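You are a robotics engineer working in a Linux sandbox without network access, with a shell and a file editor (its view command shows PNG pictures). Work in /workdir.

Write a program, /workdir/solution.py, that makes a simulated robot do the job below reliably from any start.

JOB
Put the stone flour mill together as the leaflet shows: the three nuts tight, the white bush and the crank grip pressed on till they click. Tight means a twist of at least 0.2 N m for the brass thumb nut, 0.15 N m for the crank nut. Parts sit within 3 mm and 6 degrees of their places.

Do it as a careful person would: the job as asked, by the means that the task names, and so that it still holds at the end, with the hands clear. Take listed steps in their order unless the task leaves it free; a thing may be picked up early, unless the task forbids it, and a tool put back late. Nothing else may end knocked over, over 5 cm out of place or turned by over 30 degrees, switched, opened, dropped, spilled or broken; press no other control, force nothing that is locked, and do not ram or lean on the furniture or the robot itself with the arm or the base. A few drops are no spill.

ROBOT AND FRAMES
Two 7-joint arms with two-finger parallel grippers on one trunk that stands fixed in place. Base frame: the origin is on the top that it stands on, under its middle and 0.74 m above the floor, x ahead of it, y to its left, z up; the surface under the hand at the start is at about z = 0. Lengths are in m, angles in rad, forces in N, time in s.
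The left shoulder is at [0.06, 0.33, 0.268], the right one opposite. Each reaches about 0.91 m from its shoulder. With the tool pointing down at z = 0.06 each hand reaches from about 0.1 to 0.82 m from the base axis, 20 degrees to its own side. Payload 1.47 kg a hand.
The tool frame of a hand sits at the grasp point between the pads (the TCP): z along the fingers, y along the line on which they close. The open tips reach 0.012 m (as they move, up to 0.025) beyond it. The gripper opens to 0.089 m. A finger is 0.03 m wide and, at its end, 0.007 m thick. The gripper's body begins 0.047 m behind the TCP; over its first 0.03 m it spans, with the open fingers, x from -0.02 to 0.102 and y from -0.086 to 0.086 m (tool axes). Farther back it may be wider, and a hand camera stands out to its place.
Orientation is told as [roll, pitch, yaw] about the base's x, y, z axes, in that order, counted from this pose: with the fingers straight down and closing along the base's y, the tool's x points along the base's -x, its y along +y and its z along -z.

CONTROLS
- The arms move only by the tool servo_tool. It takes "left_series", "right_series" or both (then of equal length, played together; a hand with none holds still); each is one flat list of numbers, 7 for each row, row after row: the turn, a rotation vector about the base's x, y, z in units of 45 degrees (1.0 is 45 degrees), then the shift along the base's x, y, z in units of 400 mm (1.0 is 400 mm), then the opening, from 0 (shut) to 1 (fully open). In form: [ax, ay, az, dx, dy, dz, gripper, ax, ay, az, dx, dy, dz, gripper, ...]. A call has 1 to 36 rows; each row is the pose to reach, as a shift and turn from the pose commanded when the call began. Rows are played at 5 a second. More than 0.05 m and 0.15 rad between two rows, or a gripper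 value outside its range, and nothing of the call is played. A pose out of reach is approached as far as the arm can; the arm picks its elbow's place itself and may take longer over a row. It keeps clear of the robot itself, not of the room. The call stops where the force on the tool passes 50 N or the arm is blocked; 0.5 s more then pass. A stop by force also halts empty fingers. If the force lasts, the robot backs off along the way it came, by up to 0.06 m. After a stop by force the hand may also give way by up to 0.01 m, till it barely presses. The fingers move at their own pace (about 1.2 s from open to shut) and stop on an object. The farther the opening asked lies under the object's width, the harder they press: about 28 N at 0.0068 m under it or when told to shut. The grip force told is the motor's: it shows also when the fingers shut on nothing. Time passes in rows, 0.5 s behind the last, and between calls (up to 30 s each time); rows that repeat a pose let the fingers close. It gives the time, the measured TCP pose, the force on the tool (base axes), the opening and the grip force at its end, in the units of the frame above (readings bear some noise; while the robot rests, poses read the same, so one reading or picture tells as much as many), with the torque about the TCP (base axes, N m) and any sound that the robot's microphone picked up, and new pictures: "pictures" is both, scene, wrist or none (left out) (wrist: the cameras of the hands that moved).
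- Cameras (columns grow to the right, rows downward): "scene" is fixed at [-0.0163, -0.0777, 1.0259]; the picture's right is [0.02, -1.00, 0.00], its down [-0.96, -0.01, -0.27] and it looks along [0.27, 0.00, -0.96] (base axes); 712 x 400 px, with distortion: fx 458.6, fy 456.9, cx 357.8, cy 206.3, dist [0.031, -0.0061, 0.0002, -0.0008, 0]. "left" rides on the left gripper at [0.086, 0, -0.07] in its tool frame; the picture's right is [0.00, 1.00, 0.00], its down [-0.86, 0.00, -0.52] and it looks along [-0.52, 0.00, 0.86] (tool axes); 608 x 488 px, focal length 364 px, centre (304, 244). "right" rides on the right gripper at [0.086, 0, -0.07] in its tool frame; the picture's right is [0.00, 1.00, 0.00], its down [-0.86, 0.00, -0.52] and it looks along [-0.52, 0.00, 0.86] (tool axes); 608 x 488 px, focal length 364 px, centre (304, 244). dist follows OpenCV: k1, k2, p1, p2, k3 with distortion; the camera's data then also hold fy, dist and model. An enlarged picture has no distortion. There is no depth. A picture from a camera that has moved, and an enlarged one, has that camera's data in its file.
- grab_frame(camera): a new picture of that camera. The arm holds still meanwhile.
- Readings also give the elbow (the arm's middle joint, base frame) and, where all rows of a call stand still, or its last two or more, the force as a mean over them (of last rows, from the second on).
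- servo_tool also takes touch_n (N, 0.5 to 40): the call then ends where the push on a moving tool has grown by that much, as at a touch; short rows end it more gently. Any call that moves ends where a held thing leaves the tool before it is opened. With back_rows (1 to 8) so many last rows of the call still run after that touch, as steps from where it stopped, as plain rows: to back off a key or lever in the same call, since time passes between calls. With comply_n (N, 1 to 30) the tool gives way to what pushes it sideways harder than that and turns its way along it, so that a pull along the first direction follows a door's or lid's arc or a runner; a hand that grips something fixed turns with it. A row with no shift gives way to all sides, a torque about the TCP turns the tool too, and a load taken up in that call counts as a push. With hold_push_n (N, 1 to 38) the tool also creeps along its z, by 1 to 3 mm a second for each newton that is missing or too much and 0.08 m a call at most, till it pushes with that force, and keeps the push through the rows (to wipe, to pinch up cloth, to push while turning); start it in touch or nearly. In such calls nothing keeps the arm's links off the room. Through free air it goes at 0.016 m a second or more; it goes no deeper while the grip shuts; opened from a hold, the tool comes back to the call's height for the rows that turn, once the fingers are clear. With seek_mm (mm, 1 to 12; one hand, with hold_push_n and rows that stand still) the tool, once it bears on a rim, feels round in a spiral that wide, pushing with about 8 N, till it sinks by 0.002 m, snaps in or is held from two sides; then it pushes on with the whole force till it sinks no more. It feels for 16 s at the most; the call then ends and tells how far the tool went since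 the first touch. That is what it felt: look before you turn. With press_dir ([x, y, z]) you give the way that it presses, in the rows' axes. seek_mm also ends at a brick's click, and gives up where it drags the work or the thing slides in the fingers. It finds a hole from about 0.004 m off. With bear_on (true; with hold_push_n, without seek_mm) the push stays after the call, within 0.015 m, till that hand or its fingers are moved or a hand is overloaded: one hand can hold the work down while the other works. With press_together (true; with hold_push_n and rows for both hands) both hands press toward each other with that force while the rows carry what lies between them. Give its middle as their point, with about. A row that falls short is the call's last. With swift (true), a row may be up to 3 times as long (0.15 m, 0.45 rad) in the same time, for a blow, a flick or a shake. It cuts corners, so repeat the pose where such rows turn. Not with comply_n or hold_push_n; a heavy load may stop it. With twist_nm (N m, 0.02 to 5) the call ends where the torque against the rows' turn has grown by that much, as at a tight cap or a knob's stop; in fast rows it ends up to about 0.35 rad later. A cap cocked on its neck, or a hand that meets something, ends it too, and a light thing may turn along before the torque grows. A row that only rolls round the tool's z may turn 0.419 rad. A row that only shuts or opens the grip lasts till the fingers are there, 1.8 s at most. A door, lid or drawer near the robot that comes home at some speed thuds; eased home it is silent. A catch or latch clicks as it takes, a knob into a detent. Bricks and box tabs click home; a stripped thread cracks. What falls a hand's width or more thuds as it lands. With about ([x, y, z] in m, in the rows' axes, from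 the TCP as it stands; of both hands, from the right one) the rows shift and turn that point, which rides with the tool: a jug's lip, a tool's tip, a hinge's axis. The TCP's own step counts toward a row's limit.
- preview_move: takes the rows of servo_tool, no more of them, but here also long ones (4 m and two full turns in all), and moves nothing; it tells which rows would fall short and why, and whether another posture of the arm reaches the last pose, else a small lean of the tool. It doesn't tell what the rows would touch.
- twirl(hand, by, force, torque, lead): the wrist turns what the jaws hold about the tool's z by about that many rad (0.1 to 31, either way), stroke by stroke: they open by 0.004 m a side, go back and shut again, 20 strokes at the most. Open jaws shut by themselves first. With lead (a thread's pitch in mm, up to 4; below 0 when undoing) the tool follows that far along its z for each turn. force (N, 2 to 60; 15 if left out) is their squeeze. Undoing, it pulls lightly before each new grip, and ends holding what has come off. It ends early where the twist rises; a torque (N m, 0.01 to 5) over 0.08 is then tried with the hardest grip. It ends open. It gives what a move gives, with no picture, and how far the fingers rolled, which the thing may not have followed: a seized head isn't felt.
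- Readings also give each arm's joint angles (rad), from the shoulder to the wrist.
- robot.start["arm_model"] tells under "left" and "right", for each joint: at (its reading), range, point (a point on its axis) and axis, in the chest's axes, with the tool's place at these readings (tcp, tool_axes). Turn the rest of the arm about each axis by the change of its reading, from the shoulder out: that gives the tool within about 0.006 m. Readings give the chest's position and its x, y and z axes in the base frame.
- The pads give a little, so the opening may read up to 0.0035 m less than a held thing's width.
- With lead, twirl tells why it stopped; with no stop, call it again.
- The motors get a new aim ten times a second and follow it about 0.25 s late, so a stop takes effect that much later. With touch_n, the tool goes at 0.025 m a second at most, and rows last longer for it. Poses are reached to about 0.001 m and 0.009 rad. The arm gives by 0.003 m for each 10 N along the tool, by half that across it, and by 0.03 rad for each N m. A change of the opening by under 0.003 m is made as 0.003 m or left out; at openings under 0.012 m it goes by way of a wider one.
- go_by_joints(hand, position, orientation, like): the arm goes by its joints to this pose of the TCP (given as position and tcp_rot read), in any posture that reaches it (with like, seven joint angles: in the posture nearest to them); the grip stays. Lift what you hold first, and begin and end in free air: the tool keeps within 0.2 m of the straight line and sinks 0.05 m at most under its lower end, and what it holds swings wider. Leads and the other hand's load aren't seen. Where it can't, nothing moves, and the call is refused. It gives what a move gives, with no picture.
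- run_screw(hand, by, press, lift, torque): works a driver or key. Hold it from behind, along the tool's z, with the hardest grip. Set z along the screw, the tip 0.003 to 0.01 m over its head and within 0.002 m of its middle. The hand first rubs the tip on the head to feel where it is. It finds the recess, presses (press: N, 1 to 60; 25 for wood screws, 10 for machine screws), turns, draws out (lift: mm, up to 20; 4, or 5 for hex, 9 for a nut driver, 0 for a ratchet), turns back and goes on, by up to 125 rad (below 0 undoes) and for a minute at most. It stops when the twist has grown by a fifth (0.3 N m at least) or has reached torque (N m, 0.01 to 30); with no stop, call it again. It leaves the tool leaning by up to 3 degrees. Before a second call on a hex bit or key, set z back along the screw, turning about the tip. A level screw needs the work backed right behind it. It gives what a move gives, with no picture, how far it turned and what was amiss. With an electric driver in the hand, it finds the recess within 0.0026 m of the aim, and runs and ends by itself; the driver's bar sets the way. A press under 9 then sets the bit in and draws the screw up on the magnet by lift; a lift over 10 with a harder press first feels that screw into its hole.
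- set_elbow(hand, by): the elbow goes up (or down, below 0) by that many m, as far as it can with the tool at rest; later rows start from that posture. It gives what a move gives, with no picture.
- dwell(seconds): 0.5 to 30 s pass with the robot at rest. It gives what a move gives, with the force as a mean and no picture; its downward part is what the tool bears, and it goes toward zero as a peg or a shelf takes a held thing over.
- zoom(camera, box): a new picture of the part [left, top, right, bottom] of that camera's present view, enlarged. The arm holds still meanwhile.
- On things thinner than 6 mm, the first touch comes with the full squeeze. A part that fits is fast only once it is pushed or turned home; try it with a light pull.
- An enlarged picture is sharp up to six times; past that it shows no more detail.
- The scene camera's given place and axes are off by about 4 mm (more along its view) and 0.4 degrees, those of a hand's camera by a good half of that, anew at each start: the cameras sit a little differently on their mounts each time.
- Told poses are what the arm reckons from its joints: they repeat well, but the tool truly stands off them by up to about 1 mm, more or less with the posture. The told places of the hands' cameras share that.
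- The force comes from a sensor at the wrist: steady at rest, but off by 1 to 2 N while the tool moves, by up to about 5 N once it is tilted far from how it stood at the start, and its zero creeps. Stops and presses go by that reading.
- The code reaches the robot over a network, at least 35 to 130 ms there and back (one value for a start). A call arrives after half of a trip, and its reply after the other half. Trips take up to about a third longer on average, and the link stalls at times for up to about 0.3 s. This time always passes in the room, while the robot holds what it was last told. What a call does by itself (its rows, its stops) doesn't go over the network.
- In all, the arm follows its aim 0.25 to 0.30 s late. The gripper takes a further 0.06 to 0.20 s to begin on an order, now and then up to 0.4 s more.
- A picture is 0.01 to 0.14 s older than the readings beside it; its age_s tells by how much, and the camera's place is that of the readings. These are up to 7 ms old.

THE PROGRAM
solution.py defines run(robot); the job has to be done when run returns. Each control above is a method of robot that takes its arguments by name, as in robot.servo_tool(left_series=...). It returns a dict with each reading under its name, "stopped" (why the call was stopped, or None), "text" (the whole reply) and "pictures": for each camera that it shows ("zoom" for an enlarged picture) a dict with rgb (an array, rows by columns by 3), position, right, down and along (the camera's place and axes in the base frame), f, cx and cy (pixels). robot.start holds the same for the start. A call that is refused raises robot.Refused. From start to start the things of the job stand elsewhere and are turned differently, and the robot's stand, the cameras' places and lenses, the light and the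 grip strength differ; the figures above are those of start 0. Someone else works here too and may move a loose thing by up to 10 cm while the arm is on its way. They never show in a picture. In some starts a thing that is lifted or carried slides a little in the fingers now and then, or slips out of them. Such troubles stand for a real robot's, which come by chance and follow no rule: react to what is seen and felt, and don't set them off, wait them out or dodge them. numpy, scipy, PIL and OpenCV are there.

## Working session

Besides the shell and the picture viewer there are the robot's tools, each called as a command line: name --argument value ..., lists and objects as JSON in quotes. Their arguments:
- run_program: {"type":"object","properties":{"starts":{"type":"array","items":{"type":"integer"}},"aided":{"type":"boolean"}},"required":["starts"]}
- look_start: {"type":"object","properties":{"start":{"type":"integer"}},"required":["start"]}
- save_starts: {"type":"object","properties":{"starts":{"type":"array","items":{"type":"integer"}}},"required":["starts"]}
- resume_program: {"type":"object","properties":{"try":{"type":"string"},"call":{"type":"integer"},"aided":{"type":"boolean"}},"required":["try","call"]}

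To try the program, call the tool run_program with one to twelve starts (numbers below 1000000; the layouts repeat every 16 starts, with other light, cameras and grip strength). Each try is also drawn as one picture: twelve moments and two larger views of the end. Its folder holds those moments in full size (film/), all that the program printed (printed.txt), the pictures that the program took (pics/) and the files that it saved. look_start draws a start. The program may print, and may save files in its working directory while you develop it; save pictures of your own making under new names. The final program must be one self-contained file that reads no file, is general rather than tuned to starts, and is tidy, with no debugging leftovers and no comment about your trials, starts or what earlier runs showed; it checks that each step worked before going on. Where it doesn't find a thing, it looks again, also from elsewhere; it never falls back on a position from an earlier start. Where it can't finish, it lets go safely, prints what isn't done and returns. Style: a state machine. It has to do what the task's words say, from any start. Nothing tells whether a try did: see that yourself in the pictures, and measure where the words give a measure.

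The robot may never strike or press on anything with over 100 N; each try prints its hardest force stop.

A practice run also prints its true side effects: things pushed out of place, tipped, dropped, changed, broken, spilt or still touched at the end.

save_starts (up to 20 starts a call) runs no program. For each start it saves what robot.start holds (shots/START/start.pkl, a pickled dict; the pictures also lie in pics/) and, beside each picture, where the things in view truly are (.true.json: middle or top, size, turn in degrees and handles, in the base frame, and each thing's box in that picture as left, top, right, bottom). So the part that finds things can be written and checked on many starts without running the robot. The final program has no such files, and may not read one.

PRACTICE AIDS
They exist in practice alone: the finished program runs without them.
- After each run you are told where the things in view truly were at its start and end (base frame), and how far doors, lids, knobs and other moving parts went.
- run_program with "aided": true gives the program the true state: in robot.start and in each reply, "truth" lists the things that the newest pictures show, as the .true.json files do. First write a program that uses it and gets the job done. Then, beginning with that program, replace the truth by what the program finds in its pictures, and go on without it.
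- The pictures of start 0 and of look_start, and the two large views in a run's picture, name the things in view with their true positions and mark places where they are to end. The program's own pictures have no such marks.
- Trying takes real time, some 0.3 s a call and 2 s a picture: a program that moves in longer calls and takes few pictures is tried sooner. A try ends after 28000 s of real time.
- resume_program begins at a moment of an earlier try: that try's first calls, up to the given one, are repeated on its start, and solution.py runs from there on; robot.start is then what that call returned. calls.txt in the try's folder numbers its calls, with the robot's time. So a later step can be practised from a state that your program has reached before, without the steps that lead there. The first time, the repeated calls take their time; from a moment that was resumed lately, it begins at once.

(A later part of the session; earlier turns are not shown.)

```bash
cd /workdir/work; cat src/h_job.py
```

```text
# ---------------------------------------------------------------- the state machine

SEEN = 0.33
SEATED = 1.8 * MM
GIVE = 0.15 * MM
PATIENCE = 12
STROKE = 4.8
ELBOW_OUT = 1.4
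STATIONS = ((0.29, 0.66, 2), (0.30, 0.46, 3), (0.53, 0.48, 2), (0.56, 0.20, 2), (0.46, 0.05, 1), (0.30, 0.30, 1),
            (0.26, 0.14, 2), (0.20, 0.06, 1))
UNKNOWN_TABLE = [column(0.1, 0, 0.15, half=(0.15, 1)), column(0.55, 0, CLUTTER_TOP, half=(0.3, 1)),
                 column(0.78, 0, 1, half=(0.1, 1))]


def hover_over(tool, thing):
    return tool.raised(max(0.03, thing.top + 0.055 - tool.p[2]))


class Job:
    """Each state is a method that does its work and returns the next state."""

    def __init__(self, robot):
        self.robot = robot
        self.arms = [Arm(robot, side) for side in SIDES]
        self.room = Room(self.arms)
        self.planner = Planner(self.room)
        self.step = self.errand = self.sought = self.first_sight = None
        self.setbacks, self.rounds, self.surveys = collections.Counter(), collections.Counter(), 0
        self.finished = False

    def run(self, state=State.SURVEY):
        while state:
            try:
                state = getattr(self, state.name.lower())()
            except (Trouble, self.robot.Refused) as trouble:
                self.note_setback(f"could not {state.value}: {trouble}")
                state = {State.RECOVER: State.LEAVE, State.LEAVE: None}.get(state, State.RECOVER)

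    def note_setback(self, text, weight=1):
        print(f"{self.step.kind.name if self.step else 'mill'}: {text}")
        self.setbacks[self.step] += weight

    @property
    def worn_out(self):
        return self.setbacks[self.step] + self.rounds[self.step] / 4 > PATIENCE

    # -- moving

    def travel(self, arm, goal):
        """Takes a hand and its load to a pose in free air."""
        if np.linalg.norm(goal.p - arm.aim.p) < 0.045 and goal.angle_to(arm.aim) < 0.3:
            there = arm.move(goal, 0.02)
        else:
            if abs(arm.joints[2]) > ELBOW_OUT:
                arm.move(arm.within_reach(Pose((*arm.aim.p[:2], 0.52), arm.aim.R)))
            points = hand_points(max(arm.width, arm.opening))
            if arm.load:
                points = np.vstack([points, arm.in_hand(part_points(arm.load.kind))])
            route = Space(self.room, arm, (arm.load,), self.room.other(arm).aim).route(goal, points)
            there = route and self.follow(arm, *route, goal)
        if not there:
            if not arm.reply["stopped"]:
                self.room.denied.append((arm, goal))
            raise Trouble(f"the {arm.side} hand did not get there")

    @staticmethod
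    def follow(arm, rise, swings, goal):
        def reach(pose):
            return np.linalg.norm(pose.p - arm.aim.p) < 2 * MM or arm.move(pose)

        return reach(rise) and all(itertools.starmap(arm.swing_to, swings)) and reach(goal)

    def park(self, arm):
        if apart(arm.tool.p, arm.parking.p) > 0.02:
            self.travel(arm, arm.parking)

    def take_over(self, arm):
        self.park(self.room.other(arm))
        self.planner.busy = arm

    def descend(self, arm, tool, opening):
        """Comes down to a pose with the jaws at an opening, ready to stop at a touch."""
        arm.opening, arm.retreat = opening, arm.aim
        legs = [(tool.raised(0.02), 0.02), (tool, 5 * MM)]
        arm.play([arm.aim] + path(arm.aim, legs), touch_n=8)
        if np.linalg.norm(arm.tool.p - tool.p) > 2.5 * MM:
            if self.setbacks[self.step]:
                self.room.denied.append((arm, tool))
            raise Trouble("something is in the fingers' way")

    @staticmethod
    def let_go(arm, thing, opening):
        """Opens the jaws and rises to where the camera has the part in view."""
        arm.load, arm.retreat, arm.opening = None, None, opening
        arm.play([arm.aim] + path(arm.aim, [(arm.aim.raised(0.01), 0.01), (hover_over(arm.aim, thing), 0.025)]))

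    # -- looking

    def measure(self, thing, guess, view, search):
        """Fits a part that rests on something to a close picture."""
        turns = np.radians(((-8, -4, 0, 4, 8) if search > 5 * MM else (-3, 0, 3)) if thing.period else (0,))
        freedom = Freedom((search, search, 0), (5 * MM, 5 * MM, 0, 0, 0, 0.1 if thing.period else 0),
                          [(0, 0, turn) for turn in turns])
        return fit_model(thing.kind.solids, guess, [view], freedom, self.room.bodies(thing))

    def sight(self, arm, thing, search, turns=(0.0,)):
        """Looks at a part, which may be turned by any of these angles; notes where it is,
        and tells whether it was there."""
        view, fits = arm.close_view(thing.corners, search + 2 * MM), []
        for turn in turns:
            fit = self.measure(thing, thing.pose.spun(turn, thing.middle), view, search)
            fits.append((fit.share * (0.96 if turn else 1.0), fit))
        fit = max(fits, key=lambda pair: pair[0])[1]
        if fit.share < SEEN or fit.count < 25:
            return False
        if thing.kind is BASE:
            self.room.move_mill(fit.pose)
        else:
            thing.pose = fit.pose
        return True

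    @staticmethod
    def measure_load(arm, view, guess, search=0.0):
        """Fits the held part, free to have slid and swung between the pads; the pose is in the tool's frame."""
        kind = arm.load.kind
        turns = [(0, turn, 0) for turn in (np.linspace(-0.3, 0.3, 7) if search else (0,))]
        freedom = Freedom((search, 0, search), (3 * MM, 0.5 * MM, 3 * MM, 0.003, 0.1, 0.05 if kind.period else 0),
                          turns, arm.tool.R)
        fit = fit_model(kind.solids, arm.tool @ guess, [view], freedom)
        return Fit(arm.tool.inverse @ fit.pose, fit.share, fit.count)

    def mind_load(self, arm):
        """Tells whether the held part can be made out, and notes it if it has slid since it was taken.
        A picture tells little along its line of sight, so a shift that way counts for less."""
        if arm.width < self.errand.hold.width - 3 * MM:
            raise Trouble("it is no longer held")
        first, middle = self.first_sight, arm.load.kind.middle
        view = arm.close_view(arm.load.corners, 8 * MM)
        fit = self.measure_load(arm, view, first.pose)
        if fit.share < 0.85 * first.share:
            wide = self.measure_load(arm, view, first.pose, 8 * MM)
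            fit = wide if wide.share > 1.15 * fit.share else fit
        if fit.share < 0.15:
            return False
        shift, ray = fit.pose(middle) - first.pose(middle), unit(first.pose(middle) - arm.mount.p)
        if np.linalg.norm(shift - 0.75 * (shift @ ray) * ray) > 0.8 * MM or fit.pose.angle_to(first.pose) > 0.05:
            arm.in_hand = fit.pose @ first.pose.inverse @ arm.in_hand
            arm.load.pose, self.first_sight = arm.tool @ arm.in_hand, fit
        return True

    def lookout(self, arm, above, mate):
        """The pose next to this one from which the held part hides least of its mate."""
        space, choices = Space(self.room, arm), []
        for back, side in itertools.product((0, 0.015, 0.03, 0.045), (0, -0.025, 0.025)):
            tool = above.shifted(above.R @ (-back, side, 0))
            bodies = [(arm.load.kind.solids, tool @ arm.in_hand), *self.room.bodies(mate)]
            if space.comfort(tool) > 0 or back == side == 0:
                count = len(contour(mate.kind.solids, mate.pose, arm.view_of(arm.lens, tool), 3 * MM, bodies)[0])
                choices.append(((count + 20) * (1 - 5 * math.hypot(back, side)), tool))
        return max(choices, key=lambda choice: choice[0])[1]

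    def goal(self, mate):
        """The errand's goal on the mill as that has last been seen."""
        seat, period = self.room.seat(self.step, mate), self.step.period
        turn = wrap(self.errand.goal.yaw - seat.yaw)
        return seat.spun(turn - wrap(turn, period) if period else turn)

    def photograph(self, arm):
        """Shots from all over one side of the table, from other places each time."""
        self.take_over(arm)
        back, aside = 0.02 * (self.surveys % 3), 0.04 * (self.surveys % 2)
        stations = [hand_pose((x - back * (x > 0.4), arm.sign * (y + aside), 0.33 + 0.1 * bool(arm.load)),
                              arm.sign * quarters * TURN / 4, 0.35) for x, y, quarters in STATIONS]
        pictures = []
        for station in stations if apart(arm.aim.p, arm.parking.p) < 0.1 else stations[::-1]:
            if Space(self.room, arm).ease(station, hand_points(OPEN), 0.0) > 0:
                self.travel(arm, station)
                if not arm.load and arm.opening < OPEN:
                    arm.set_opening(OPEN)
                pictures.append((arm.picture(), arm.tool, np.vstack([each.spine for each in self.arms])))
        return arm.shots(pictures)

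    # -- the states

    def survey(self):
        room, sought = self.room, self.sought
        room.clutter = UNKNOWN_TABLE
        order = sorted(self.arms, key=lambda arm: arm is not self.planner.busy)
        albums = [self.photograph(arm) for arm in order]
        shots, held = albums[0] + albums[1], [arm.load for arm in self.arms]
        for thing in room.loose:
            if thing is sought or (thing not in held and sum(shot.sees_through(thing) for shot in shots) > 1):
                room.things.remove(thing)
        if sought and sought.kind is BASE:
            self.find_mill(shots)
        found = find_parts(room.missing, room.things, room, shots, 1.0)
        if not self.surveys:
            for arm, album, tilt in zip(order, albums, camera_tilts(albums, found)):
                arm.mount = arm.mount @ tilt
                for shot in album:
                    shot.view.pose = shot.view.pose @ tilt
        room.add(found, shots)
        room.add(find_parts(room.missing, room.things, room, shots, 0.7), shots)
        map_room(room, shots)
        self.sought, self.surveys = None, self.surveys + 1
        if room.missing:
            self.note_setback("not found: " + ", ".join(kind.name for kind in room.missing), 3)
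            room.upset = True
            return State.LEAVE if self.worn_out else State.SURVEY
        return State.ALIGN if any(held) else State.CHOOSE

    def find_mill(self, shots):
        room = self.room
        for base in find_parts([BASE], room.loose, room, shots, 0.7):
            room.move_mill(lettered_way(base, shots))

    def search(self):
        self.note_setback(f"the {self.sought.kind.name} is not where it was")
        self.room.doubts.append(Thing(self.sought.kind, self.sought.pose))
        return State.RECOVER if self.worn_out else State.SURVEY

    def choose(self):
        for self.step in LEAFLET:
            thing = self.room.done(self.step)
            if thing and (thing.fast or not self.step.fasten):
                continue
            self.rounds[self.step] += 1
            if self.worn_out:
                return State.LEAVE
            if thing:
                return self.step.fasten
            self.errand = self.planner.errand_for(self.step)
            if not self.errand:
                self.note_setback("found no way to bring it", 3)
                return State.SURVEY
            return State.LOCATE
        self.step = None
        return State.LEAVE if self.worn_out else State.FINISH

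    def locate(self):
        errand = self.errand
        arm, thing, before = errand.arm, errand.thing, errand.thing.pose
        self.take_over(arm)
        if arm.opening > errand.hold.opening + 5 * MM:
            arm.set_opening(errand.hold.opening)
        self.travel(arm, hover_over(thing.pose @ errand.grasp, thing))
        alike = {SIXTH: (-SIXTH / 3, SIXTH / 3), TURN: () if thing.kind is BASE else (math.pi,)}.get(thing.period, ())
        if not self.sight(arm, thing, 12 * MM, (0.0, *alike)):
            self.sought = thing
            return State.SEARCH
        moved = apart(before(thing.kind.middle), thing.middle) > 5 * MM or before.angle_to(thing.pose) > 0.1
        return State.CHOOSE if moved else State.GRASP

    def grasp(self):
        errand = self.errand
        arm, thing, hold = errand.arm, errand.thing, errand.hold
        self.descend(arm, thing.pose @ errand.grasp, hold.opening)
        arm.shut_on(hold.width)
        if thing.kind is BASE:
            return State.DRAG
        view = arm.close_view(thing.corners, 8 * MM)
        fit = self.measure(thing, thing.pose, view, 2 * MM)
        arm.load, arm.in_hand = thing, arm.tool.inverse @ (fit.pose if fit.share > SEEN else thing.pose)
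        self.first_sight = self.measure_load(arm, view, arm.in_hand)
        if not arm.move(arm.aim.raised(0.035), 0.012):
            raise Trouble("it did not come along")
        arm.retreat = None
        return State.ALIGN if errand.step else State.SET_DOWN

    def set_down(self):
        errand = self.errand
        arm, thing, goal = errand.arm, errand.thing, errand.goal
        self.travel(arm, goal.raised(0.03) @ arm.in_hand.inverse)
        legs = [(goal.raised(0.01), 5 * MM)] * self.mind_load(arm) + [(goal.raised(-0.006), 1.2 * MM)]
        arm.play(path(arm.aim, [(pose @ arm.in_hand.inverse, step) for pose, step in legs]), touch_n=5)
        thing.pose = goal
        self.let_go(arm, thing, errand.hold.opening)
        if self.sight(arm, thing, 6 * MM) or self.worn_out:
            return State.CHOOSE
        self.sought = thing
        return State.SEARCH

    def drag(self):
        arm, base, before = self.errand.arm, self.room.base, self.errand.arm.tool.p
        arm.haul(self.errand.goal.p - base.pose.p)
        base.pose = base.pose.shifted((arm.tool.p - before) * (1, 1, 0))
        self.let_go(arm, base, self.errand.hold.opening)
        if self.sight(arm, base, 8 * MM, (0.0, -0.33, 0.33)):
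            return State.CHOOSE
        self.sought = base
        return State.SEARCH

    def align(self):
        room, step, arm = self.room, self.step, self.errand.arm
        goal = self.goal(step.over)
        above = goal.raised(self.over_mill - goal.p[2]) @ arm.in_hand.inverse
        self.travel(arm, self.lookout(arm, above, room.fitted(step.over)))
        if not self.mind_load(arm) or (arm.in_hand @ self.errand.grasp).lean > 0.25:
            raise Trouble("it sits askew in the fingers")
        if not self.sight_mates(arm):
            self.sought = room.base
            return State.SEARCH
        return State.SLIDE if step.kind is DRAWER else State.INSERT

    def sight_mates(self, arm):
        """Looks at the base and at what the step's part goes on, and tells whether the base was there."""
        if not self.sight(arm, self.room.base, 8 * MM):
            return False
        for mate in dict.fromkeys((self.step.onto, self.step.over)):
            if mate not in (BASE, RUNNER):
                self.sight(arm, self.room.fitted(mate), 4 * MM)
        return True

    @property
    def over_mill(self):
        """The height at which the held part passes over all of the mill."""
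        return max(thing.top for thing in self.room.mill) + 0.012

    def insert(self):
        step, arm = self.step, self.errand.arm
        start, end = self.goal(step.over), self.goal(step.onto)
        rest, past = end.p[2], -0.5 * MM if step.kind is GRIP else 4 * MM

        def tool(pose, height):
            return pose.raised(height - pose.p[2]) @ arm.in_hand.inverse

        def short():
            return arm.load.pose.p[2] - rest

        def go_on():
            """Gives way to what pushes from the side and goes on down, for as long as that gets further."""
            before = math.inf
            while SEATED < short() < before - MM:
                before, eased = short(), arm.aim.shifted(GIVE * (arm.force - free) * (1, 1, 0))
                arm.play([eased.raised(MM)] + line(eased, eased.raised(-before - past), 1.5 * MM), touch_n=step.push)

        free = arm.force
        legs = [(tool(start, self.over_mill), 0.02), (tool(start, step.entry + 3 * MM), 5 * MM)]
        if step.entry > rest + 0.01:
            legs += [(tool(start, step.entry - 4 * MM), MM), (tool(end, rest + 5 * MM), 3 * MM)]
        arm.play(path(arm.aim, [*legs, (tool(end, rest - past), MM)]), touch_n=step.push)
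        go_on()
        if short() > SEATED and step.push > 8:
            arm.play([arm.aim] * 3, hold_push_n=9, seek_mm=3)
            go_on()
        if short() <= SEATED or (step.fasten is State.TIGHTEN and arm.load.pose.p[2] < step.entry - 1.5 * MM):
            return State.CHECK
        self.note_setback(f"it stuck {short() / MM:.0f} mm over its seat")
        arm.move(arm.aim.raised(self.over_mill - arm.load.pose.p[2]), 0.01)
        return State.ALIGN if self.setbacks[step] % 3 else State.RECOVER

    def slide(self):
        arm, drawer, end = self.errand.arm, self.errand.thing, self.goal(BASE)
        start = drawn_out(end, DRAWER_RUN + 0.008).raised(0.008)
        self.travel(arm, start @ arm.in_hand.inverse)
        self.mind_load(arm)
        marks = ((DRAWER_RUN, 5 * MM), (DRAWER_RUN - 0.016, MM), (0.0, 3 * MM))
        legs = [(drawn_out(end, out).raised(0.6 * MM) @ arm.in_hand.inverse, step) for out, step in marks]
        arm.play(path(arm.aim, legs), touch_n=self.step.push)
        short = (end.p - drawer.pose.p) @ end.R[:, 1]
        if short > 3 * MM:
            self.note_setback(f"it stuck {short / MM:.0f} mm before its place")
            arm.move(arm.aim.shifted((start.p - drawer.pose.p) * (1, 1, 0)), 0.01)
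            return State.ALIGN if self.setbacks[self.step] % 3 else State.RECOVER
        drawer.pose, drawer.step = sagging(end), self.step
        self.let_go(arm, drawer, self.errand.hold.opening)
        return State.CHOOSE

    def shut(self):
        step, drawer = self.step, self.room.done(self.step)
        ease, arm, grasp = self.planner.at_knob(drawer)
        if ease <= 0:
            raise Trouble("no hand gets at its knob")
        self.take_over(arm)
        arm.set_opening(DRAWER_KNOB.opening)
        self.travel(arm, hover_over(drawer.pose @ grasp, drawer))
        if not self.sight(arm, drawer, 6 * MM):
            raise Trouble("it is not where it was")
        self.descend(arm, drawer.pose @ grasp, DRAWER_KNOB.opening)
        arm.shut_on(DRAWER_KNOB.width)
        home = drawn_out(self.room.seat(step), -step.proud)
        marks = (((home.p - drawer.pose.p) @ home.R[:, 1], MM), (4 * MM, 3 * MM), (-4 * MM, MM))
        legs = [(drawn_out(home, out).raised(0.7 * MM) @ grasp, length) for out, length in marks]
        arm.play(path(arm.aim, legs), touch_n=step.push)
        drawer.pose = drawn_out(home, max((home.p - (arm.tool @ grasp.inverse).p) @ home.R[:, 1], 0))
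        self.let_go(arm, drawer, DRAWER_KNOB.opening)
        felt = drawer.pose
        if not (self.sight(arm, drawer, 4 * MM) and self.sight(arm, self.room.base, 4 * MM)):
            raise Trouble("it can't be made out")
        gaps_left = [apart(pose.p, self.room.base.pose(step.at)) for pose in (felt, drawer.pose)]
        if min(gaps_left) > 1.5 * MM or max(gaps_left) > 5 * MM:
            raise Trouble(f"it stands {max(gaps_left) / MM:.0f} mm off its place")
        drawer.fast = True
        print("drawer: shut")
        return State.CHOOSE

    def check(self):
        step, arm, thing = self.step, self.errand.arm, self.errand.thing

        def sits():
            seat = self.room.seat(step).p
            return apart(thing.pose.p, seat) < 3 * MM and (step.fasten or thing.pose.p[2] < seat[2] + 2.5 * MM)

        thing.pose = self.goal(step.onto)
        self.let_go(arm, thing, self.errand.hold.opening)
        if not (self.sight(arm, thing, 5 * MM) and sits()):
            arm.move(arm.aim.raised(max(self.over_mill + 0.03 - arm.aim.p[2], 0.0)))
            self.sight_mates(arm)
            thing.pose, self.sought = self.goal(step.onto), thing
            self.sight_twice(arm, thing)
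            self.sought = None
        if sits():
            thing.step = step
            print(f"{step.kind.name}: in place")
        else:
            self.note_setback("it does not sit in its place")
        return State.CHOOSE

    def come_over(self, arm, thing, tool):
        """Takes a hand over a round part on the mill, and returns its working pose as set right by close looks."""
        before = thing.pose.p
        self.travel(arm, hover_over(tool, thing))
        if not self.sight(arm, self.room.base, 8 * MM):
            raise Trouble("the mill is not where it was")
        self.sight_twice(arm, thing)
        return tool.shifted(thing.pose.p - before)

    def sight_twice(self, arm, thing):
        """Finds the place and the height of a part under the hand by looking at it from opposite sides."""
        across, targets = [], []
        for wind in sorted((-TURN / 4, TURN / 4), key=lambda wind: abs(wind + arm.sign * arm.joints[6])):
            arm.wind_to(wind)
            fit = self.measure(thing, thing.pose, arm.close_view(thing.corners, 8 * MM), 6 * MM)
            if fit.share < SEEN:
                raise Trouble(f"the {thing.kind.name} is not where it was")
            middle = fit.pose(thing.kind.middle)
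            ray = unit(middle - arm.tool(arm.mount.p))
            across.append(np.eye(3) - np.outer(ray, ray))
            targets.append(across[-1] @ middle)
        thing.pose = thing.pose.shifted(np.linalg.solve(sum(across), sum(targets)) - thing.middle)

    def clamp_crank(self, width, nut):
        """Closes a level hand over and under the crank's end; returns that arm and the other hand's pose."""
        crank = self.room.fitted(CRANK)
        own = [thing for thing in self.room.mill if thing.kind in (CRANK, GRIP, CRANK_NUT)]
        ease, arm, tool, partner = self.planner.clamp(crank.pose, width, *own, nut=nut)
        if ease <= 0:
            raise Trouble("no hand gets at the crank")
        self.take_over(arm)
        arm.set_opening(width + 0.018)
        self.travel(arm, tool.advanced(-STAND_OFF))
        arm.retreat = arm.aim
        if not arm.move(tool, 5 * MM, touch_n=8):
            raise Trouble("something is in the fingers' way")
        arm.shut_on(width)
        return arm, partner

    @staticmethod
    def run_down(arm, nut):
        """Spins a nut down in long strokes, slowly on its last turn, till it resists."""
        fall = THREAD * STROKE / TURN
        for _ in range(12):
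            nut.pose, arm.opening = nut.pose.raised(-fall), nut.kind.holds[0].width + 8 * MM
            arm.wind_to(-STROKE / 2)
            arm.opening = 0.0
            arm.play([arm.aim, arm.aim.raised(-fall)])
            if not arm.roll(STROKE, 0.4 if nut.pose.p[2] > nut.step.at[2] + THREAD else 0.18, twist_nm=0.12):
                break
        arm.opening = nut.kind.holds[0].width + 8 * MM
        arm.wind_to(0.0)

    def tighten(self):
        step, nut, holder = self.step, self.room.done(self.step), None
        hold = nut.kind.holds[0]
        if nut.kind is CRANK_NUT:
            holder, tool = self.clamp_crank(CRANK.height, True)
            arm = self.room.other(holder)
            tool = grasp_pose(nut.pose(hold.spot), hold, tool.yaw)
        else:
            _, arm, tool = self.planner.over(nut.pose(hold.spot), hold, (nut,))
            self.take_over(arm)
        tool = self.come_over(arm, nut, tool)
        self.descend(arm, Pose(tool.p, arm.aim.R), hold.opening)
        self.run_down(arm, nut)
        tight = any(arm.twirl(2, step.twist + 0.1) for _ in range(4))
        nut.pose = nut.pose.raised(step.at[2] - nut.pose.p[2])
        self.let_go(arm, nut, hold.opening)
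        if holder:
            holder.back_off()
        self.sight_twice(arm, nut)
        if not tight or nut.pose.p[2] > step.at[2] + step.proud / 2:
            raise Trouble("it did not come down tight")
        nut.fast = True
        print(f"{nut.kind.name}: tight")
        return State.CHOOSE

    def press(self):
        bush, astride = self.room.done(self.step), Hold(18, 0)
        _, arm, tool = self.planner.over(bush.pose((0, 0, BUSH.height)), astride, self.room.mill)
        self.take_over(arm)
        tool = Pose(self.come_over(arm, bush, tool).p, arm.aim.R)
        self.descend(arm, tool.raised(5 * MM), astride.width)
        arm.move(tool.raised(-4 * MM), MM, touch_n=2)
        bush.fast = arm.lean(30)
        arm.back_off()
        if not bush.fast:
            raise Trouble("it did not click")
        bush.pose = bush.pose.raised(self.step.at[2] - bush.pose.p[2])
        print("bush: clicked home")
        return State.CHOOSE

    def squeeze(self):
        grip = self.room.done(self.step)
        width = grip.top - self.room.fitted(CRANK).pose.p[2]
        clicks = {arm: arm.clicks for arm in self.arms}
        arm, _ = self.clamp_crank(width, False)
        grip.fast = arm.clicks > clicks[arm]
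        arm.back_off()
        if not grip.fast:
            raise Trouble("it did not click")
        print("crank grip: clicked home")
        return State.CHOOSE

    def finish(self):
        room = self.room
        nut, crank, hold = room.fitted(CRANK_NUT), room.fitted(CRANK), CRANK_NUT.holds[0]
        _, arm, tool = self.planner.over(nut.pose(hold.spot), hold, [nut, crank, room.fitted(GRIP)])
        self.take_over(arm)
        tool = self.come_over(arm, nut, tool)
        self.sight(arm, crank, 6 * MM)
        turn = wrap(crank.pose.yaw - room.base.pose.yaw)
        if abs(turn) < math.radians(1.5):
            self.finished = True
            return State.LEAVE
        arm.wind_to(-turn / 2)
        self.descend(arm, Pose(tool.p, arm.aim.R), hold.opening)
        arm.shut_on(hold.width)
        start, past = arm.tool.yaw, math.copysign(0.1, turn) if abs(turn) > 0.2 else 0.0
        angles = [*np.linspace(0, turn + past, 3 + int(abs(turn) / 0.1)), turn]
        arm.play([arm.aim.spun(-angle) for angle in angles], twist_nm=0.1)
        for thing in (crank, room.fitted(GRIP)):
            thing.pose = thing.pose.spun(wrap(arm.tool.yaw - start), nut.pose.p)
        self.let_go(arm, nut, hold.opening)
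        self.setbacks[None] += 3
        return State.CHOOSE

    def recover(self):
        reply = self.robot.dwell(seconds=0.5)
        for arm in self.arms:
            arm.note(reply)
            arm.arrived(arm.aim)
        for arm in sorted(self.arms, key=lambda arm: arm.tool.R[2, 2]):
            if arm.load and arm.width > self.errand.hold.width - 3 * MM:
                pick = Errand(arm.load, arm, self.errand.hold, arm.in_hand.inverse, self.errand.rest, 1.0, 0.0)
                self.errand = self.planner.put_away([pick], self.planner.spaces((arm.load,)))
                if not self.errand:
                    raise Trouble("there is no free spot")
                return State.SET_DOWN
            if arm.load:
                self.sought, arm.load, self.room.upset = arm.load, None, True
            if arm.retreat:
                arm.back_off()
        return State.SEARCH if self.sought and not self.worn_out else State.CHOOSE

    def leave(self):
        for arm in self.arms:
            self.park(arm)
        for step in LEAFLET:
            thing = self.room.done(step)
            if not thing:
                print(f"not done: the {step.kind.name} is not fitted")
            elif step.fasten and not thing.fast:
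                print(f"not done: the {step.kind.name} is not made fast")
        return None
```

```bash
cd /workdir/work; cat src/g_plan.py src/d_arm.py
```

```text
# ---------------------------------------------------------------- planning

DRAWER_RUN = 0.042
HAUL = 0.05
STAND_OFF = 0.06
PITCHES = (0, 0.2, -0.2, 0.4, -0.4)


@dataclass
class Errand:
    """One trip with one part. The grasp is the tool's pose in the part's frame; the rest is how the part
    will lie when it is put on the table."""
    thing: Thing
    arm: Arm
    hold: Hold
    grasp: Pose
    rest: Pose
    ease: float
    merit: float
    goal: Pose = None
    step: Step = None

    def to(self, goal, ease, step=None):
        wind = [self.arm.posture(pose @ self.grasp)[0][6] for pose in (self.thing.pose, goal)] if ease > 0 else (0, 0)
        return Errand(self.thing, self.arm, self.hold, self.grasp, self.rest, min(self.ease, ease),
                      self.merit + 0.3 * ease - 0.02 * abs(wind[1] - wind[0]), goal, step)

    @property
    def rank(self):
        return self.ease > 0, self.ease + self.merit

    @property
    def upright(self):
        return self.rest.lean < 0.1

    def laden(self):
        return np.vstack([hand_points(self.hold.opening), self.grasp.inverse(part_points(self.thing.kind))])


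def best(errands):
    return max(errands, key=lambda errand: errand.rank, default=None)


def feasible(errand):
    return errand is not None and errand.ease > 0


def grasp_pose(spot, hold, heading, pitch=0.0):
    """The tool with its tips at a spot; when it is pitched, with their lower corner there."""
    corner = np.sign(pitch) * np.array([10 * MM, 0.0, -0.5 * MM])
    return hand_pose(spot, heading, pitch) @ Pose(corner - (0.0, 0.0, tip_length(hold.width)))


def resting(kind, R):
    """A part in this attitude on the table, with its middle over the origin."""
    return Pose((*-(R @ kind.middle)[:2], -(part_points(kind) @ R[2]).min()), R)


def grasps(thing, any_way):
    """The ways to take a part: the hold, the grasp, its pitch, and how the part will then be put down."""
    kind, axis, hold = thing.kind, thing.pose.R[:, 2], thing.kind.holds[0]
    upright = resting(kind, np.eye(3))
    if axis[2] > 0.9:
        for hold in kind.holds if any_way else [hold]:
            for heading, pitch in itertools.product(hold.headings, PITCHES if any_way else (0,)):
                yield hold, grasp_pose(hold.spot, hold, heading, pitch), pitch, upright
    elif any_way and axis[2] > -0.7:
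        x, y, z = thing.pose((*hold.spot[:2], max(hold.spot[2], 0.65 * kind.height)))
        heading = math.atan2(axis[1], axis[0])
        spot, lying = (x, y, max(z - 10 * MM, MM)), resting(kind, thing.pose.R)
        for turn, pitch in ((0, 0.9), (0, 1.05), (math.pi, -0.6)):
            yield hold, thing.pose.inverse @ grasp_pose(spot, hold, heading + turn, pitch), 0.0, upright
        for turn, pitch in itertools.product((0, math.pi), PITCHES):
            yield hold, thing.pose.inverse @ grasp_pose(spot, hold, heading + turn, pitch), pitch, lying
    elif any_way:
        x, y, z = thing.pose((*hold.spot[:2], kind.height))
        for heading in hold.headings:
            tool = grasp_pose((x, y, z + MM), hold, thing.pose.yaw + heading, 0.9)
            on_side = turned(-math.pi / 2 * tool.R[:, 1]) @ thing.pose.R
            yield hold, thing.pose.inverse @ tool, 0.0, resting(kind, on_side)


def spins(pose, period):
    return [pose.spun(angle) for angle in np.arange(0, TURN - 0.01, period or TURN / 24)]


def sagging(seat):
    """A drawer that has been started into its opening and hangs there."""
    return seat @ Pose((0, 0, -2.6 * MM), turned((0.06, 0, 0)))


def track(start, goal):
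    """The outlines of the base as it is dragged to a goal, and may turn on the way."""
    rim = along(level(BASE.solids[0].loops[0], 0), 0.01)[0]
    return np.vstack([pose.spun(slew * min(7 * apart(pose.p, start.p), 0.3))(rim)
                      for pose in line(start, goal, 0.012) for slew in (-1, 0, 1)])


class Planner:
    """Chooses hands, grasps and places so that every move is within reach and clear."""

    def __init__(self, room):
        self.room = room
        self.site = None
        self.busy = None

    def spaces(self, without):
        return {arm: Space(self.room, arm, without) for arm in self.room.arms}

    def picks(self, thing, spaces, any_way):
        picks = []
        for hold, grasp, pitch, rest in grasps(thing, any_way):
            tool, points = thing.pose @ grasp, hand_points(hold.opening)
            if any_way and clearance(tool(points[points[:, 2] < -0.035]), thing.columns) < 2 * MM:
                continue
            for arm, space in spaces.items():
                ease = space.ease(tool, points)
                merit = 0.3 * ease - abs(pitch) - 0.2 * thing.kind.holds.index(hold) + 0.15 * (arm is self.busy)
                picks.append(Errand(thing, arm, hold, grasp, rest, ease, merit))
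        return sorted(picks, key=lambda pick: pick.rank, reverse=True)

    @staticmethod
    def placing(space, pick, goal, step):
        """The ease of putting a part at its goal."""
        if step is None:
            return space.ease(goal @ pick.grasp, pick.laden)
        points = hand_points(pick.hold.opening)
        if step.kind is DRAWER:
            return min(space.ease(drawn_out(goal, 0.012) @ pick.grasp, points),
                       space.ease(drawn_out(goal, DRAWER_RUN + 0.008) @ pick.grasp, pick.laden))
        return space.ease(goal.raised(0.01) @ pick.grasp, points, max(step.entry - step.at[2], 0.03) + 0.01)

    def direct(self, thing, goals, step, without=()):
        """The best single trip of a part to one of the goals."""
        spaces, known, errands = self.spaces((thing, *without)), {}, []
        picks = [pick for pick in self.picks(thing, spaces, step is None) if pick.ease > 0]
        for arm in self.room.arms:
            for pick, goal in itertools.product([pick for pick in picks if pick.arm is arm][:12], goals):
                tool = goal @ pick.grasp
                key = (arm, *np.round([*tool.p, *tool.R[:, 0]], 3))
                if key not in known:
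                    known[key] = self.placing(spaces[arm], pick, goal, step)
                errands.append(pick.to(goal, known[key], step))
        return best(errands)

    def blocker(self, errand):
        """The loose part that is most in the way of an errand."""
        points = [(errand.thing.pose @ errand.grasp)(hand_points(errand.hold.opening))]
        if errand.goal:
            runs = (0.0, DRAWER_RUN + 0.008) if errand.step and errand.step.kind is DRAWER else (0.0,)
            points += [(drawn_out(errand.goal, run) @ errand.grasp)(errand.laden) for run in runs]
        return min((thing for thing in self.room.movable if thing is not errand.thing),
                   key=lambda thing: min(clearance(some, thing.columns, 0.2) for some in points))

    def free_spots(self, thing):
        """Spots with room for a part and the fingers, off the base's and the drawer's way; nearest first."""
        site, floor = self.site or self.room.base.pose, self.room.floor
        front = 0.05 if self.room.done(LEAFLET[1]) else 0.15
        columns = [*self.room.fixed, *map(foot_of, self.room.arms),
                   column(*site((0, -front / 2, 0))[:2], 1, half=(0.085, 0.055 + front / 2), yaw=site.yaw),
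                   *(column(*pose.p[:2], 1, 0.09) for pose in line(self.room.base.pose, site, 0.02) if self.site),
                   *(piece for other in self.room.things if other is not thing for piece in other.columns)]
        spare = gaps(floor, columns)[0].min(axis=1) - apart(thing.kind.low, thing.kind.high) / 2.5
        cost = sum(np.linalg.norm(floor - place * (1, 1, 0), axis=1) for place in (thing.middle, site.p))
        spots = []
        for i in np.argsort(cost - 4 * np.minimum(spare, 0.04)):
            if spare[i] > 0.016 and all(apart(floor[i], spot) > 0.035 for spot in spots):
                spots.append(floor[i])
        return spots

    def put_away(self, picks, spaces, suits=lambda errand: True):
        """A trip to the nearest free spot that suits, with one of these grasps."""
        thing, narrow = picks[0].thing, []
        for spot in self.free_spots(thing)[:80]:
            errands = []
            for pick, turn in itertools.product(picks, np.arange(12) * TURN / 12):
                goal = flat(*spot, turn) @ pick.rest
                errands.append(pick.to(goal, self.placing(spaces[pick.arm], pick, goal, None)))
            errands.sort(key=lambda errand: errand.rank, reverse=True)
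            for errand in filter(feasible, errands[:12 if Thing(thing.kind, picks[0].rest).period else 1]):
                if errand.ease < min(0.5, picks[-1].ease):
                    narrow.append(errand)
                elif suits(errand):
                    return errand
        return next(filter(suits, sorted(narrow, key=lambda errand: -errand.ease)[:20]), None)

    def aside(self, thing, suits=lambda errand: True, waiting=()):
        """Moves a part to a free spot, upright if that can be done; if it is hemmed in, its neighbour goes first."""
        spaces = self.spaces((thing,))
        picks = [pick for pick in self.picks(thing, spaces, True) if pick.ease > 0]
        for upright in (True, False):
            few = [pick for arm in spaces
                   for pick in [pick for pick in picks if pick.arm is arm and pick.upright == upright][:2]]
            errand = few and self.put_away(sorted(few, key=lambda pick: -pick.ease), spaces, suits)
            if errand:
                return errand
        pick = best(self.picks(thing, self.spaces((thing, *self.room.movable)), True))
        if not picks and feasible(pick) and thing not in waiting:
            return self.aside(self.blocker(pick), waiting=(*waiting, thing))
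        return None

    def toward(self, thing, goals, step):
        """The next trip that gets a part nearer to one of the goals."""
        errand = self.direct(thing, goals, step)
        if feasible(errand):
            return errand
        errand = self.direct(thing, goals, step, self.room.movable)
        if feasible(errand):
            return self.aside(self.blocker(errand))

        def suits(trip):
            moved = Thing(thing.kind, trip.goal)
            if trip.upright:
                then = self.direct(moved, goals, step, (thing, *self.room.movable))
            else:
                then = best(pick for pick in self.picks(moved, self.spaces((thing,)), True) if pick.upright)
            return feasible(then) and then.ease > (0.2 if trip.upright else 0.5)

        return self.aside(thing, suits)

    def tow(self):
        """A drag of the base toward its site; what lies in its way goes first."""
        base, spaces = self.room.base, self.spaces(self.room.mill)
        way = self.site.p - base.pose.p
        goal = base.pose.shifted(unit(way) * min(np.linalg.norm(way), HAUL))
        for thing in self.room.movable:
            if clearance(track(base.pose, goal), thing.columns) < 6 * MM:
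                return self.aside(thing)
        picks = [pick for pick in self.picks(base, spaces, True) if pick.ease > 0]
        for pick in picks:
            pick.merit += 0.5 * abs((goal @ pick.grasp).R[:, 1] @ unit(way))
        errand = best(pick.to(goal, spaces[pick.arm].ease(goal @ pick.grasp, hand_points(pick.hold.opening)))
                      for pick in picks)
        return errand if feasible(errand) else None

    def errand_for(self, step):
        room, base = self.room, self.room.base.pose
        if not room.done(LEAFLET[0]) and not self.workable(base, 0.4 if self.site else 0.1):
            self.site = self.site and Pose(self.site.p, base.R)
            if not (self.site and self.workable(self.site, 0.5)):
                self.site = self.better_site()
            return self.site and self.tow()
        self.site = None
        lane = [column(*base((0, -0.11, 0))[:2], 1, half=(0.052, 0.065), yaw=base.yaw)]
        for thing in room.movable if step.kind is DRAWER else ():
            if clearance(thing.pose(part_points(thing.kind)), lane) < 0 and thing.kind is not DRAWER:
                return self.aside(thing)
        goals = spins(room.seat(step), step.period)
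        if step.kind is CRANK:
            eases = [self.clamp(goal, CRANK.height, room.fitted(SHAFT))[0] for goal in goals]
            goals = [goal for goal, ease in zip(goals, eases) if ease >= min(0.8, max(eases))]
        things = sorted((thing for thing in room.loose if thing.kind is step.kind),
                        key=lambda thing: apart(thing.pose.p, goals[0].p))
        return next(filter(None, (self.toward(thing, goals, step) for thing in things)), None)

    def over(self, spot, hold, without, arms=None, other_tool=None):
        """The ease, arm and pose with which a hand best works at a spot from above, free to turn."""
        choices = []
        for arm in arms or self.room.arms:
            space = Space(self.room, arm, without, other_tool)
            tool = arm.wound(grasp_pose(spot, hold, 0.0), 0.0)
            choices.append((space.ease(tool, swept_points(hold.opening)), arm, tool))
        return max(choices, key=lambda choice: choice[0] * (1.1 if choice[1] is self.busy else 1.0))

    def at_knob(self, drawer):
        """The ease, arm and grasp with which a hand best takes the drawer's knob and pushes it home."""
        points, choices = hand_points(DRAWER_KNOB.opening), []
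        home = drawn_out(self.room.seat(LEAFLET[1]), 8 * MM - LEAFLET[1].proud)
        for (arm, space), heading in itertools.product(self.spaces((drawer,)).items(), DRAWER_KNOB.headings):
            grasp = grasp_pose(DRAWER_KNOB.spot, DRAWER_KNOB, heading)
            choices.append((min(space.ease(pose.raised(5 * MM) @ grasp, points) for pose in (drawer.pose, home)), arm, grasp))
        return max(choices, key=lambda choice: choice[0] * (1.1 if choice[1] is self.busy else 1.0))

    def clamp(self, crank, width, *without, nut=True):
        """The ease, arm and pose with which a level hand best closes over the crank's end and leaves room
        for the other hand at the nut; and that hand's pose."""
        centre, points, choices = crank((*np.multiply(PIN, MM), width / 2)), hand_points(width + 0.018), []
        for arm in self.room.arms:
            space = Space(self.room, arm, without)
            for slant, side in itertools.product(np.radians(range(-90, 91, 15)), (UP, -UP)):
                way = -about_z(crank.yaw + slant)[:, 0]
                tool = Pose(centre, np.column_stack([cross(side, way), side, way])).advanced(0.011 - tip_length(width))
                ease = min(space.ease(tool, points, 0.0), space.ease(tool.advanced(-STAND_OFF), points))
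                choices.append((ease - 0.05 * abs(slant), arm, tool, None))
        choices.sort(key=lambda choice: -choice[0])
        if nut:
            hold, few = CRANK_NUT.holds[0], choices[:4]
            spot = np.append(crank.p[:2], LEAFLET[-2].at[2]) + hold.spot
            partners = [self.over(spot, hold, without, [self.room.other(arm)], tool) for _, arm, tool, _ in few]
< truncated lines 293-317 >
... (DRAWER, BRIDGE, NUT, CRANK))

    def better_site(self):
        """A workable site for the base, as near as may be to where it stands, with few parts in the way."""
        room, base, sites = self.room, self.room.base.pose, []
        fixed = [*room.fixed, *map(foot_of, room.arms)]
        room_now = min(clearance(track(base, base), fixed) - 2 * MM, 0.01)
        for far, bearing in itertools.product((0.03, 0.05, 0.075, 0.1, 0.14, 0.19, 0.25), np.arange(16) * TURN / 16):
            site = base.shifted(far * about_z(bearing)[:, 0])
            outlines = track(base, site)
            if site.p[0] > 0.15 and clearance(outlines, fixed) > room_now:
                in_way = sum(clearance(outlines, thing.columns) < 6 * MM for thing in room.loose)
                sites.append((0.3 * in_way + 10 * far, site))
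        sites.sort(key=lambda pair: pair[0])
        return next((site for _, site in sites if self.workable(site, 0.7)), None)


# ---------------------------------------------------------------- the arms

OPEN = 0.0888
DOWN = np.diag([-1.0, 1.0, -1.0])
MOUNT = Pose((0.0855, 0.0, -0.0695), turned((0.0, -0.5436, 0.0)) @ about_z(math.pi / 2))
SIDES = ("left", "right")
UPPER_ARM, FOREARM, ELBOW_SET, WRIST, WRIST_OFFSET = 0.2977, 0.3512, 0.2225, 0.247, 0.076
LINK_RADIUS = 0.055


class Trouble(Exception):
    """A step did not go as it should; the state machine decides what comes next."""


def hand_pose(p, yaw, pitch=0.0):
    """A tool pose with the fingers down, pitched about the line on which they close."""
    return Pose(p, about_z(yaw) @ turned((0.0, pitch, 0.0)) @ DOWN)


def tip_length(opening):
    """How far the finger tips reach beyond the TCP."""
    return math.sqrt(0.055 ** 2 - (0.035465 - (OPEN - opening) / 2) ** 2) - 0.030


def line(start, goal, step=0.04, turn=0.13):
    """Rows from one pose straight to another."""
    swing = turn_of(goal.R @ start.R.T)
    count = max(1, math.ceil(np.linalg.norm(goal.p - start.p) / step), math.ceil(np.linalg.norm(swing) / turn))
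    return [Pose(start.p + (goal.p - start.p) * share, turned(swing * share) @ start.R)
            for share in np.arange(1, count + 1) / count]


def path(start, legs):
    """Rows along several legs, each a goal with the length of its rows."""
    rows = []
    for goal, step in legs:
        rows += line(rows[-1] if rows else start, goal, step)
    return rows


def fingers(opening):
    """The two fingers as solids in the tool's frame."""
    half, tip = opening / 2 / MM, tip_length(opening) / MM
    return [Box(-15, 15, side * half, side * (half + thick), tip - high, tip - low)
            for side in (-1, 1) for thick, low, high in ((7.3, 0, 11), (14, 11, 58))]


def hand_body(opening):
    """The rest of the gripper, its camera and the wrist as solids in the tool's frame."""
    half, tip = opening / 2 / MM, tip_length(opening) / MM
    knuckle = min(86, half + 50)
    return [Box(-19, 19, -half - 25, half + 25, -70, tip - 58), Box(-27, 27, -50, 50, -100, -47),
            Box(-19, 19, -knuckle, knuckle, -100, -min(35 + 0.6 * half, 58)), Box(-38, 38, -50, 50, -160, -100),
            Box(27, 103, -17, 17, -100, -62), Box(-56, -35, -25, 25, -118, -78), Box(-46, 46, -46, 46, -300, -160)]


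def finger_lines(opening):
    """The straight edges of the fingers that their own camera sees."""
    half, tip = opening / 2 / MM, tip_length(opening) / MM - 1.25
    lines = []
    for s in (-1, 1):
        lines += [[(-10, s * half, tip), (10, s * half, tip)],
                  [(-14, s * half, tip - 5), (-14, s * half, tip - 32)],
                  [(15, s * (half + 6.95), tip - 5), (15, s * (half + 6.95), tip - 16)]]
    return [Wire(points, closed=False) for points in lines]


def camera_mount(pictures):
    """How a camera sits on its hand, from where its pictures show the open fingers."""
    freedom = Freedom((8 * MM,) * 3, (5 * MM,) * 3 + (0.003,) * 3)
    mounts = [fit_model(finger_lines(OPEN), Pose(), [View(picture, MOUNT)], freedom, pivot=MOUNT.p).pose.inverse
              for picture in pictures]
    shift = np.median([mount.p for mount in mounts], axis=0)
    return min(mounts, key=lambda mount: np.linalg.norm(mount.p - shift)) @ MOUNT


class Arm:
    """One arm: its latest readings, the pose it was last told, what it holds, and its camera."""

    def __init__(self, robot, side):
        self.robot, self.side = robot, side
        self.sign = 1 if side == "left" else -1
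        self.model = {name: np.array(value, float) for name, value in robot.start["arm_model"][side].items()}
        self.chest = np.array(robot.start["chest position"], float)
        self.shoulder = self.chest + self.model["point"][0]
        self.parking = hand_pose(self.shoulder * (1, 1, 0) + (0.02, self.sign * 0.42, 0.35), -self.sign * TURN / 4)
        self.mount, self.lens, self.grey = MOUNT, robot.start["pictures"][side], None
        self.opening = OPEN
        self.load = self.in_hand = self.retreat = None
        self.clicks = 0
        self.note(robot.start)
        self.aim = self.tool

    def note(self, reply):
        def reading(name):
            return np.array(reply[f"{self.side}_{name}"], float)

        self.tool = Pose(reading("position"), Rotation.from_euler("xyz", reading("tcp_rot")).as_matrix() @ DOWN)
        self.force, self.joints = reading("wrist_force"), reading("joint angles")
        self.width, self.squeeze = float(reading("gripper_width")), float(reading("gripper_force"))
        self.clicks += any(sound in str(reply.get("heard")) for sound in ("snap", "click"))
        self.reply = reply
        if self.load:
            self.load.pose = self.tool @ self.in_hand

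    @property
    def spine(self):
        """Points along the arm from its foot to its wrist."""
        return np.vstack([np.linspace(self.shoulder * (1, 1, 0), self.shoulder, 9), self.frames(self.joints)[1]])

    # -- posture

    def posture(self, pose):
        """The joint angles that reach a pose with the elbow straight up, and the spare reach."""
        hub, z = pose((0.0, 0.0, -WRIST)) - self.shoulder, pose.R[:, 2]
        forearm = unit(hub * (1, 1, 0))
        for _ in range(6):
            offset = unit(forearm - (forearm @ z) * z)
            x, y, up = hub - WRIST_OFFSET * offset
            bearing, out = math.atan2(y, x), math.hypot(x, y)
            span = math.hypot(out, up)
            bend = (UPPER_ARM ** 2 + span ** 2 - FOREARM ** 2) / (2 * UPPER_ARM * span)
            upper = math.atan2(up, out) + math.acos(min(max(bend, -1), 1))
            fore = math.atan2(up - UPPER_ARM * math.sin(upper), out - UPPER_ARM * math.cos(upper)) - ELBOW_SET
            forearm = np.array([math.cos(fore) * math.cos(bearing), math.cos(fore) * math.sin(bearing), math.sin(fore)])
        across = np.array([-math.sin(bearing), math.cos(bearing), 0.0])
        roll = angle_about(forearm, across, cross(forearm, z))
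        wind = angle_about(z, offset, pose.R[:, 0])
        joints = np.array([-self.sign * bearing, 1.392 - upper, 0.0, 0.1815 + upper - fore, -self.sign * roll,
                           math.acos(min(max(forearm @ z, -1), 1)), -self.sign * wind])
        return joints, UPPER_ARM + FOREARM - 5 * MM - span

    def frames(self, joints):
        """The tool's pose at these joint angles, and points along the arm from the shoulder to the wrist."""
        pose, points = Pose(self.chest), []
        for point, R in zip(self.model["point"], turned(self.model["axis"] * (joints - self.model["at"])[:, None])):
            points.append(pose(point))
            pose = pose @ Pose(point - R @ point, R)
        links = np.vstack([np.linspace(points[a], points[b], 6)[1:] for a, b in ((1, 3), (3, 4))])
        return pose @ Pose(self.model["tcp"], self.model["tool_axes"].T), links

    def swing(self, start, goal):
        """What the arm passes through when its joints turn evenly from one posture to another."""
        count = 3 + int(np.abs(goal - start) @ (20, 15, 10, 15, 8, 8, 3))
        return [self.frames(joints) for joints in np.linspace(start, goal, count)]

    def wound(self, pose, angle):
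        """A pose with the fingers down, turned till the last joint stands at this angle."""
        return pose.spun(self.sign * (angle - self.posture(pose)[0][6]))

    def within_reach(self, pose):
        inward = unit((self.shoulder - pose.p) * (1, 1, 0))
        for _ in range(60):
            if self.posture(pose)[1] >= 0.008:
                break
            pose = pose.shifted(0.004 * inward)
        return pose

    # -- motion

    def series(self, rows):
        values, turn = [], np.zeros(3)
        for pose in rows:
            short = turn_of(pose.R @ self.aim.R.T)
            turn = short if np.linalg.norm(short - turn) < math.pi else short - TURN * unit(short)
            values += [*turn / (math.pi / 4), *(pose.p - self.aim.p) / 0.4, min(max(self.opening / OPEN, 0.0), 1.0)]
        return [float(value) for value in values]

    def servo(self, rows, **options):
        self.note(self.robot.servo_tool(**{f"{self.side}_series": self.series(rows)}, pictures="none", **options))

    def arrived(self, goal):
        """Tells whether the tool got to where it was sent, and keeps track of the pose it was told."""
        off, twist, load = self.tool.p - goal.p, turn_of(self.tool.R @ goal.R.T), np.linalg.norm(self.force)
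        there = np.linalg.norm(off) < (4 + 0.4 * load) * MM and np.linalg.norm(twist) < 0.04
        there, trust = there and not self.reply["stopped"], 0.15 * (load < 4)
        self.aim = Pose(goal.p + trust * off, turned(trust * twist) @ goal.R) if there else self.tool
        return there

    def play(self, rows, **options):
        """Plays rows and tells whether all of them were reached."""
        while rows:
            now, rows = rows[:36], rows[36:]
            self.servo(now, **options)
            if not self.arrived(now[-1]):
                return False
        return True

    def move(self, goal, step=0.04, **options):
        return self.play(line(self.aim, goal, step), **options)

    def roll(self, angle, step=0.4, **options):
        """Turns the tool clockwise about its own axis, once the jaws are at their opening."""
        angles = np.linspace(0, angle, 1 + math.ceil(abs(angle) / step))
        return self.play([self.aim @ flat(0, 0, yaw=part) for part in angles], **options)

    def wind_to(self, angle):
        """Rolls till the last joint stands at this angle, counted clockwise."""
        return self.roll(angle + self.sign * self.joints[6])

    def set_opening(self, opening):
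        self.opening = opening
        self.play([self.aim])

    def shut_on(self, width):
        """Shuts the jaws, and makes sure that they hold something of this width."""
        self.set_opening(0.0)
        if self.squeeze < 20:
            self.play([self.aim] * 3)
        if abs(self.width - width) > 2.5 * MM:
            raise Trouble(f"the jaws closed to {self.width / MM:.0f} mm")

    def swing_to(self, goal, joints):
        """Goes by the joints to a pose and posture, or else along the same way in rows."""
        orientation = Rotation.from_matrix(goal.R @ DOWN).as_euler("xyz")
        try:
            self.note(self.robot.go_by_joints(hand=self.side, position=goal.p.tolist(),
                                              orientation=orientation.tolist(), like=joints.tolist()))
        except self.robot.Refused:
            stops = [tool for tool, _ in self.swing(self.joints, joints)[1:-1]] + [goal]
            return self.play(path(self.aim, [(stop, 0.04) for stop in stops]))
        return self.arrived(goal)

    def twirl(self, by, torque):
        """Screws on what lies between the jaws, and tells whether the torque was reached."""
        self.note(self.robot.twirl(hand=self.side, by=by, torque=torque, lead=THREAD / MM))
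        self.aim, self.opening = self.tool, self.width
        return "torque" in str(self.reply["stopped"])

    def back_off(self):
        """Opens the jaws a little and goes back to the free pose that the tool came from."""
        goal, self.retreat, self.opening = self.retreat, None, min(self.width + 0.016, OPEN)
        self.play([self.aim] + line(self.aim, Pose(goal.p, self.aim.R), 0.012))

    def lean(self, force):
        """Presses straight down, making up for the arm's give, and tells whether something clicked."""
        outward, start = unit((self.aim.p - self.shoulder) * (1, 1, 0)), self.aim
        clicks = self.clicks
        for _ in range(16):
            more = min(force + 2 - self.force[2], 4)
            goal = self.aim.shifted(MM * (0.12 * self.force * (1, 1, 0) - more * (0.45 * UP + 0.2 * outward)))
            self.servo([goal])
            self.aim = self.tool if self.reply["stopped"] else goal
            sunk = start.p[2] - self.tool.p[2]
            if self.clicks > clicks or self.reply["stopped"] or self.force[2] > force or sunk > 6 * MM:
                break
        self.move(start, 4 * MM)
        return self.clicks > clicks

    def haul(self, shift):
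        """Drags a heavy thing over the table with part of its weight taken off, and then eases off."""
        start, end = self.aim, self.aim.raised(3 * MM).shifted(shift + 5 * MM * unit(shift))
        self.servo(path(start, [(start.raised(3 * MM), MM), (end, 4 * MM)]))
        self.aim = self.tool if self.reply["stopped"] else end
        self.move(Pose((*self.tool.p[:2], start.p[2]), start.R), 3 * MM)

    # -- the camera

    def view_of(self, picture, tool=None):
        tool = tool or self.tool
        return View(picture, tool @ self.mount, [(fingers(self.width), tool)])

    def shots(self, pictures):
        """Shots from wide pictures, each with the tool's pose and the robot's links.
        The first ones also tell how the camera sits and how it shows the table."""
        if self.grey is None:
            self.mount = camera_mount([picture for picture, _, _ in pictures])
            self.grey = table_grey([self.view_of(picture) for picture, _, _ in pictures])
        return [Shot(self.view_of(picture, tool), self.grey, links) for picture, tool, links in pictures]

    def picture(self):
        return self.robot.grab_frame(camera=self.side)["pictures"][self.side]

    def close_view(self, points, margin=4 * MM):
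        """An enlarged picture that takes in the given points."""
        whole = self.view_of(self.lens)
        size = whole.size.astype(float)
        pixels = np.clip(whole.project(points), 0, size)
        span = np.ptp(pixels, axis=0) + 2 * margin / abs(whole.grain(np.mean(points, axis=0)))
        half = size / 2 * np.clip((span / size).max(), 1 / 6, 1.0)
        middle = np.clip((pixels.min(0) + pixels.max(0)) / 2, half, size - half)
        box = [int(round(value)) for value in (*(middle - half), *(middle + half))]
        return self.view_of(self.robot.zoom(camera=self.side, box=box)["pictures"]["zoom"])
```

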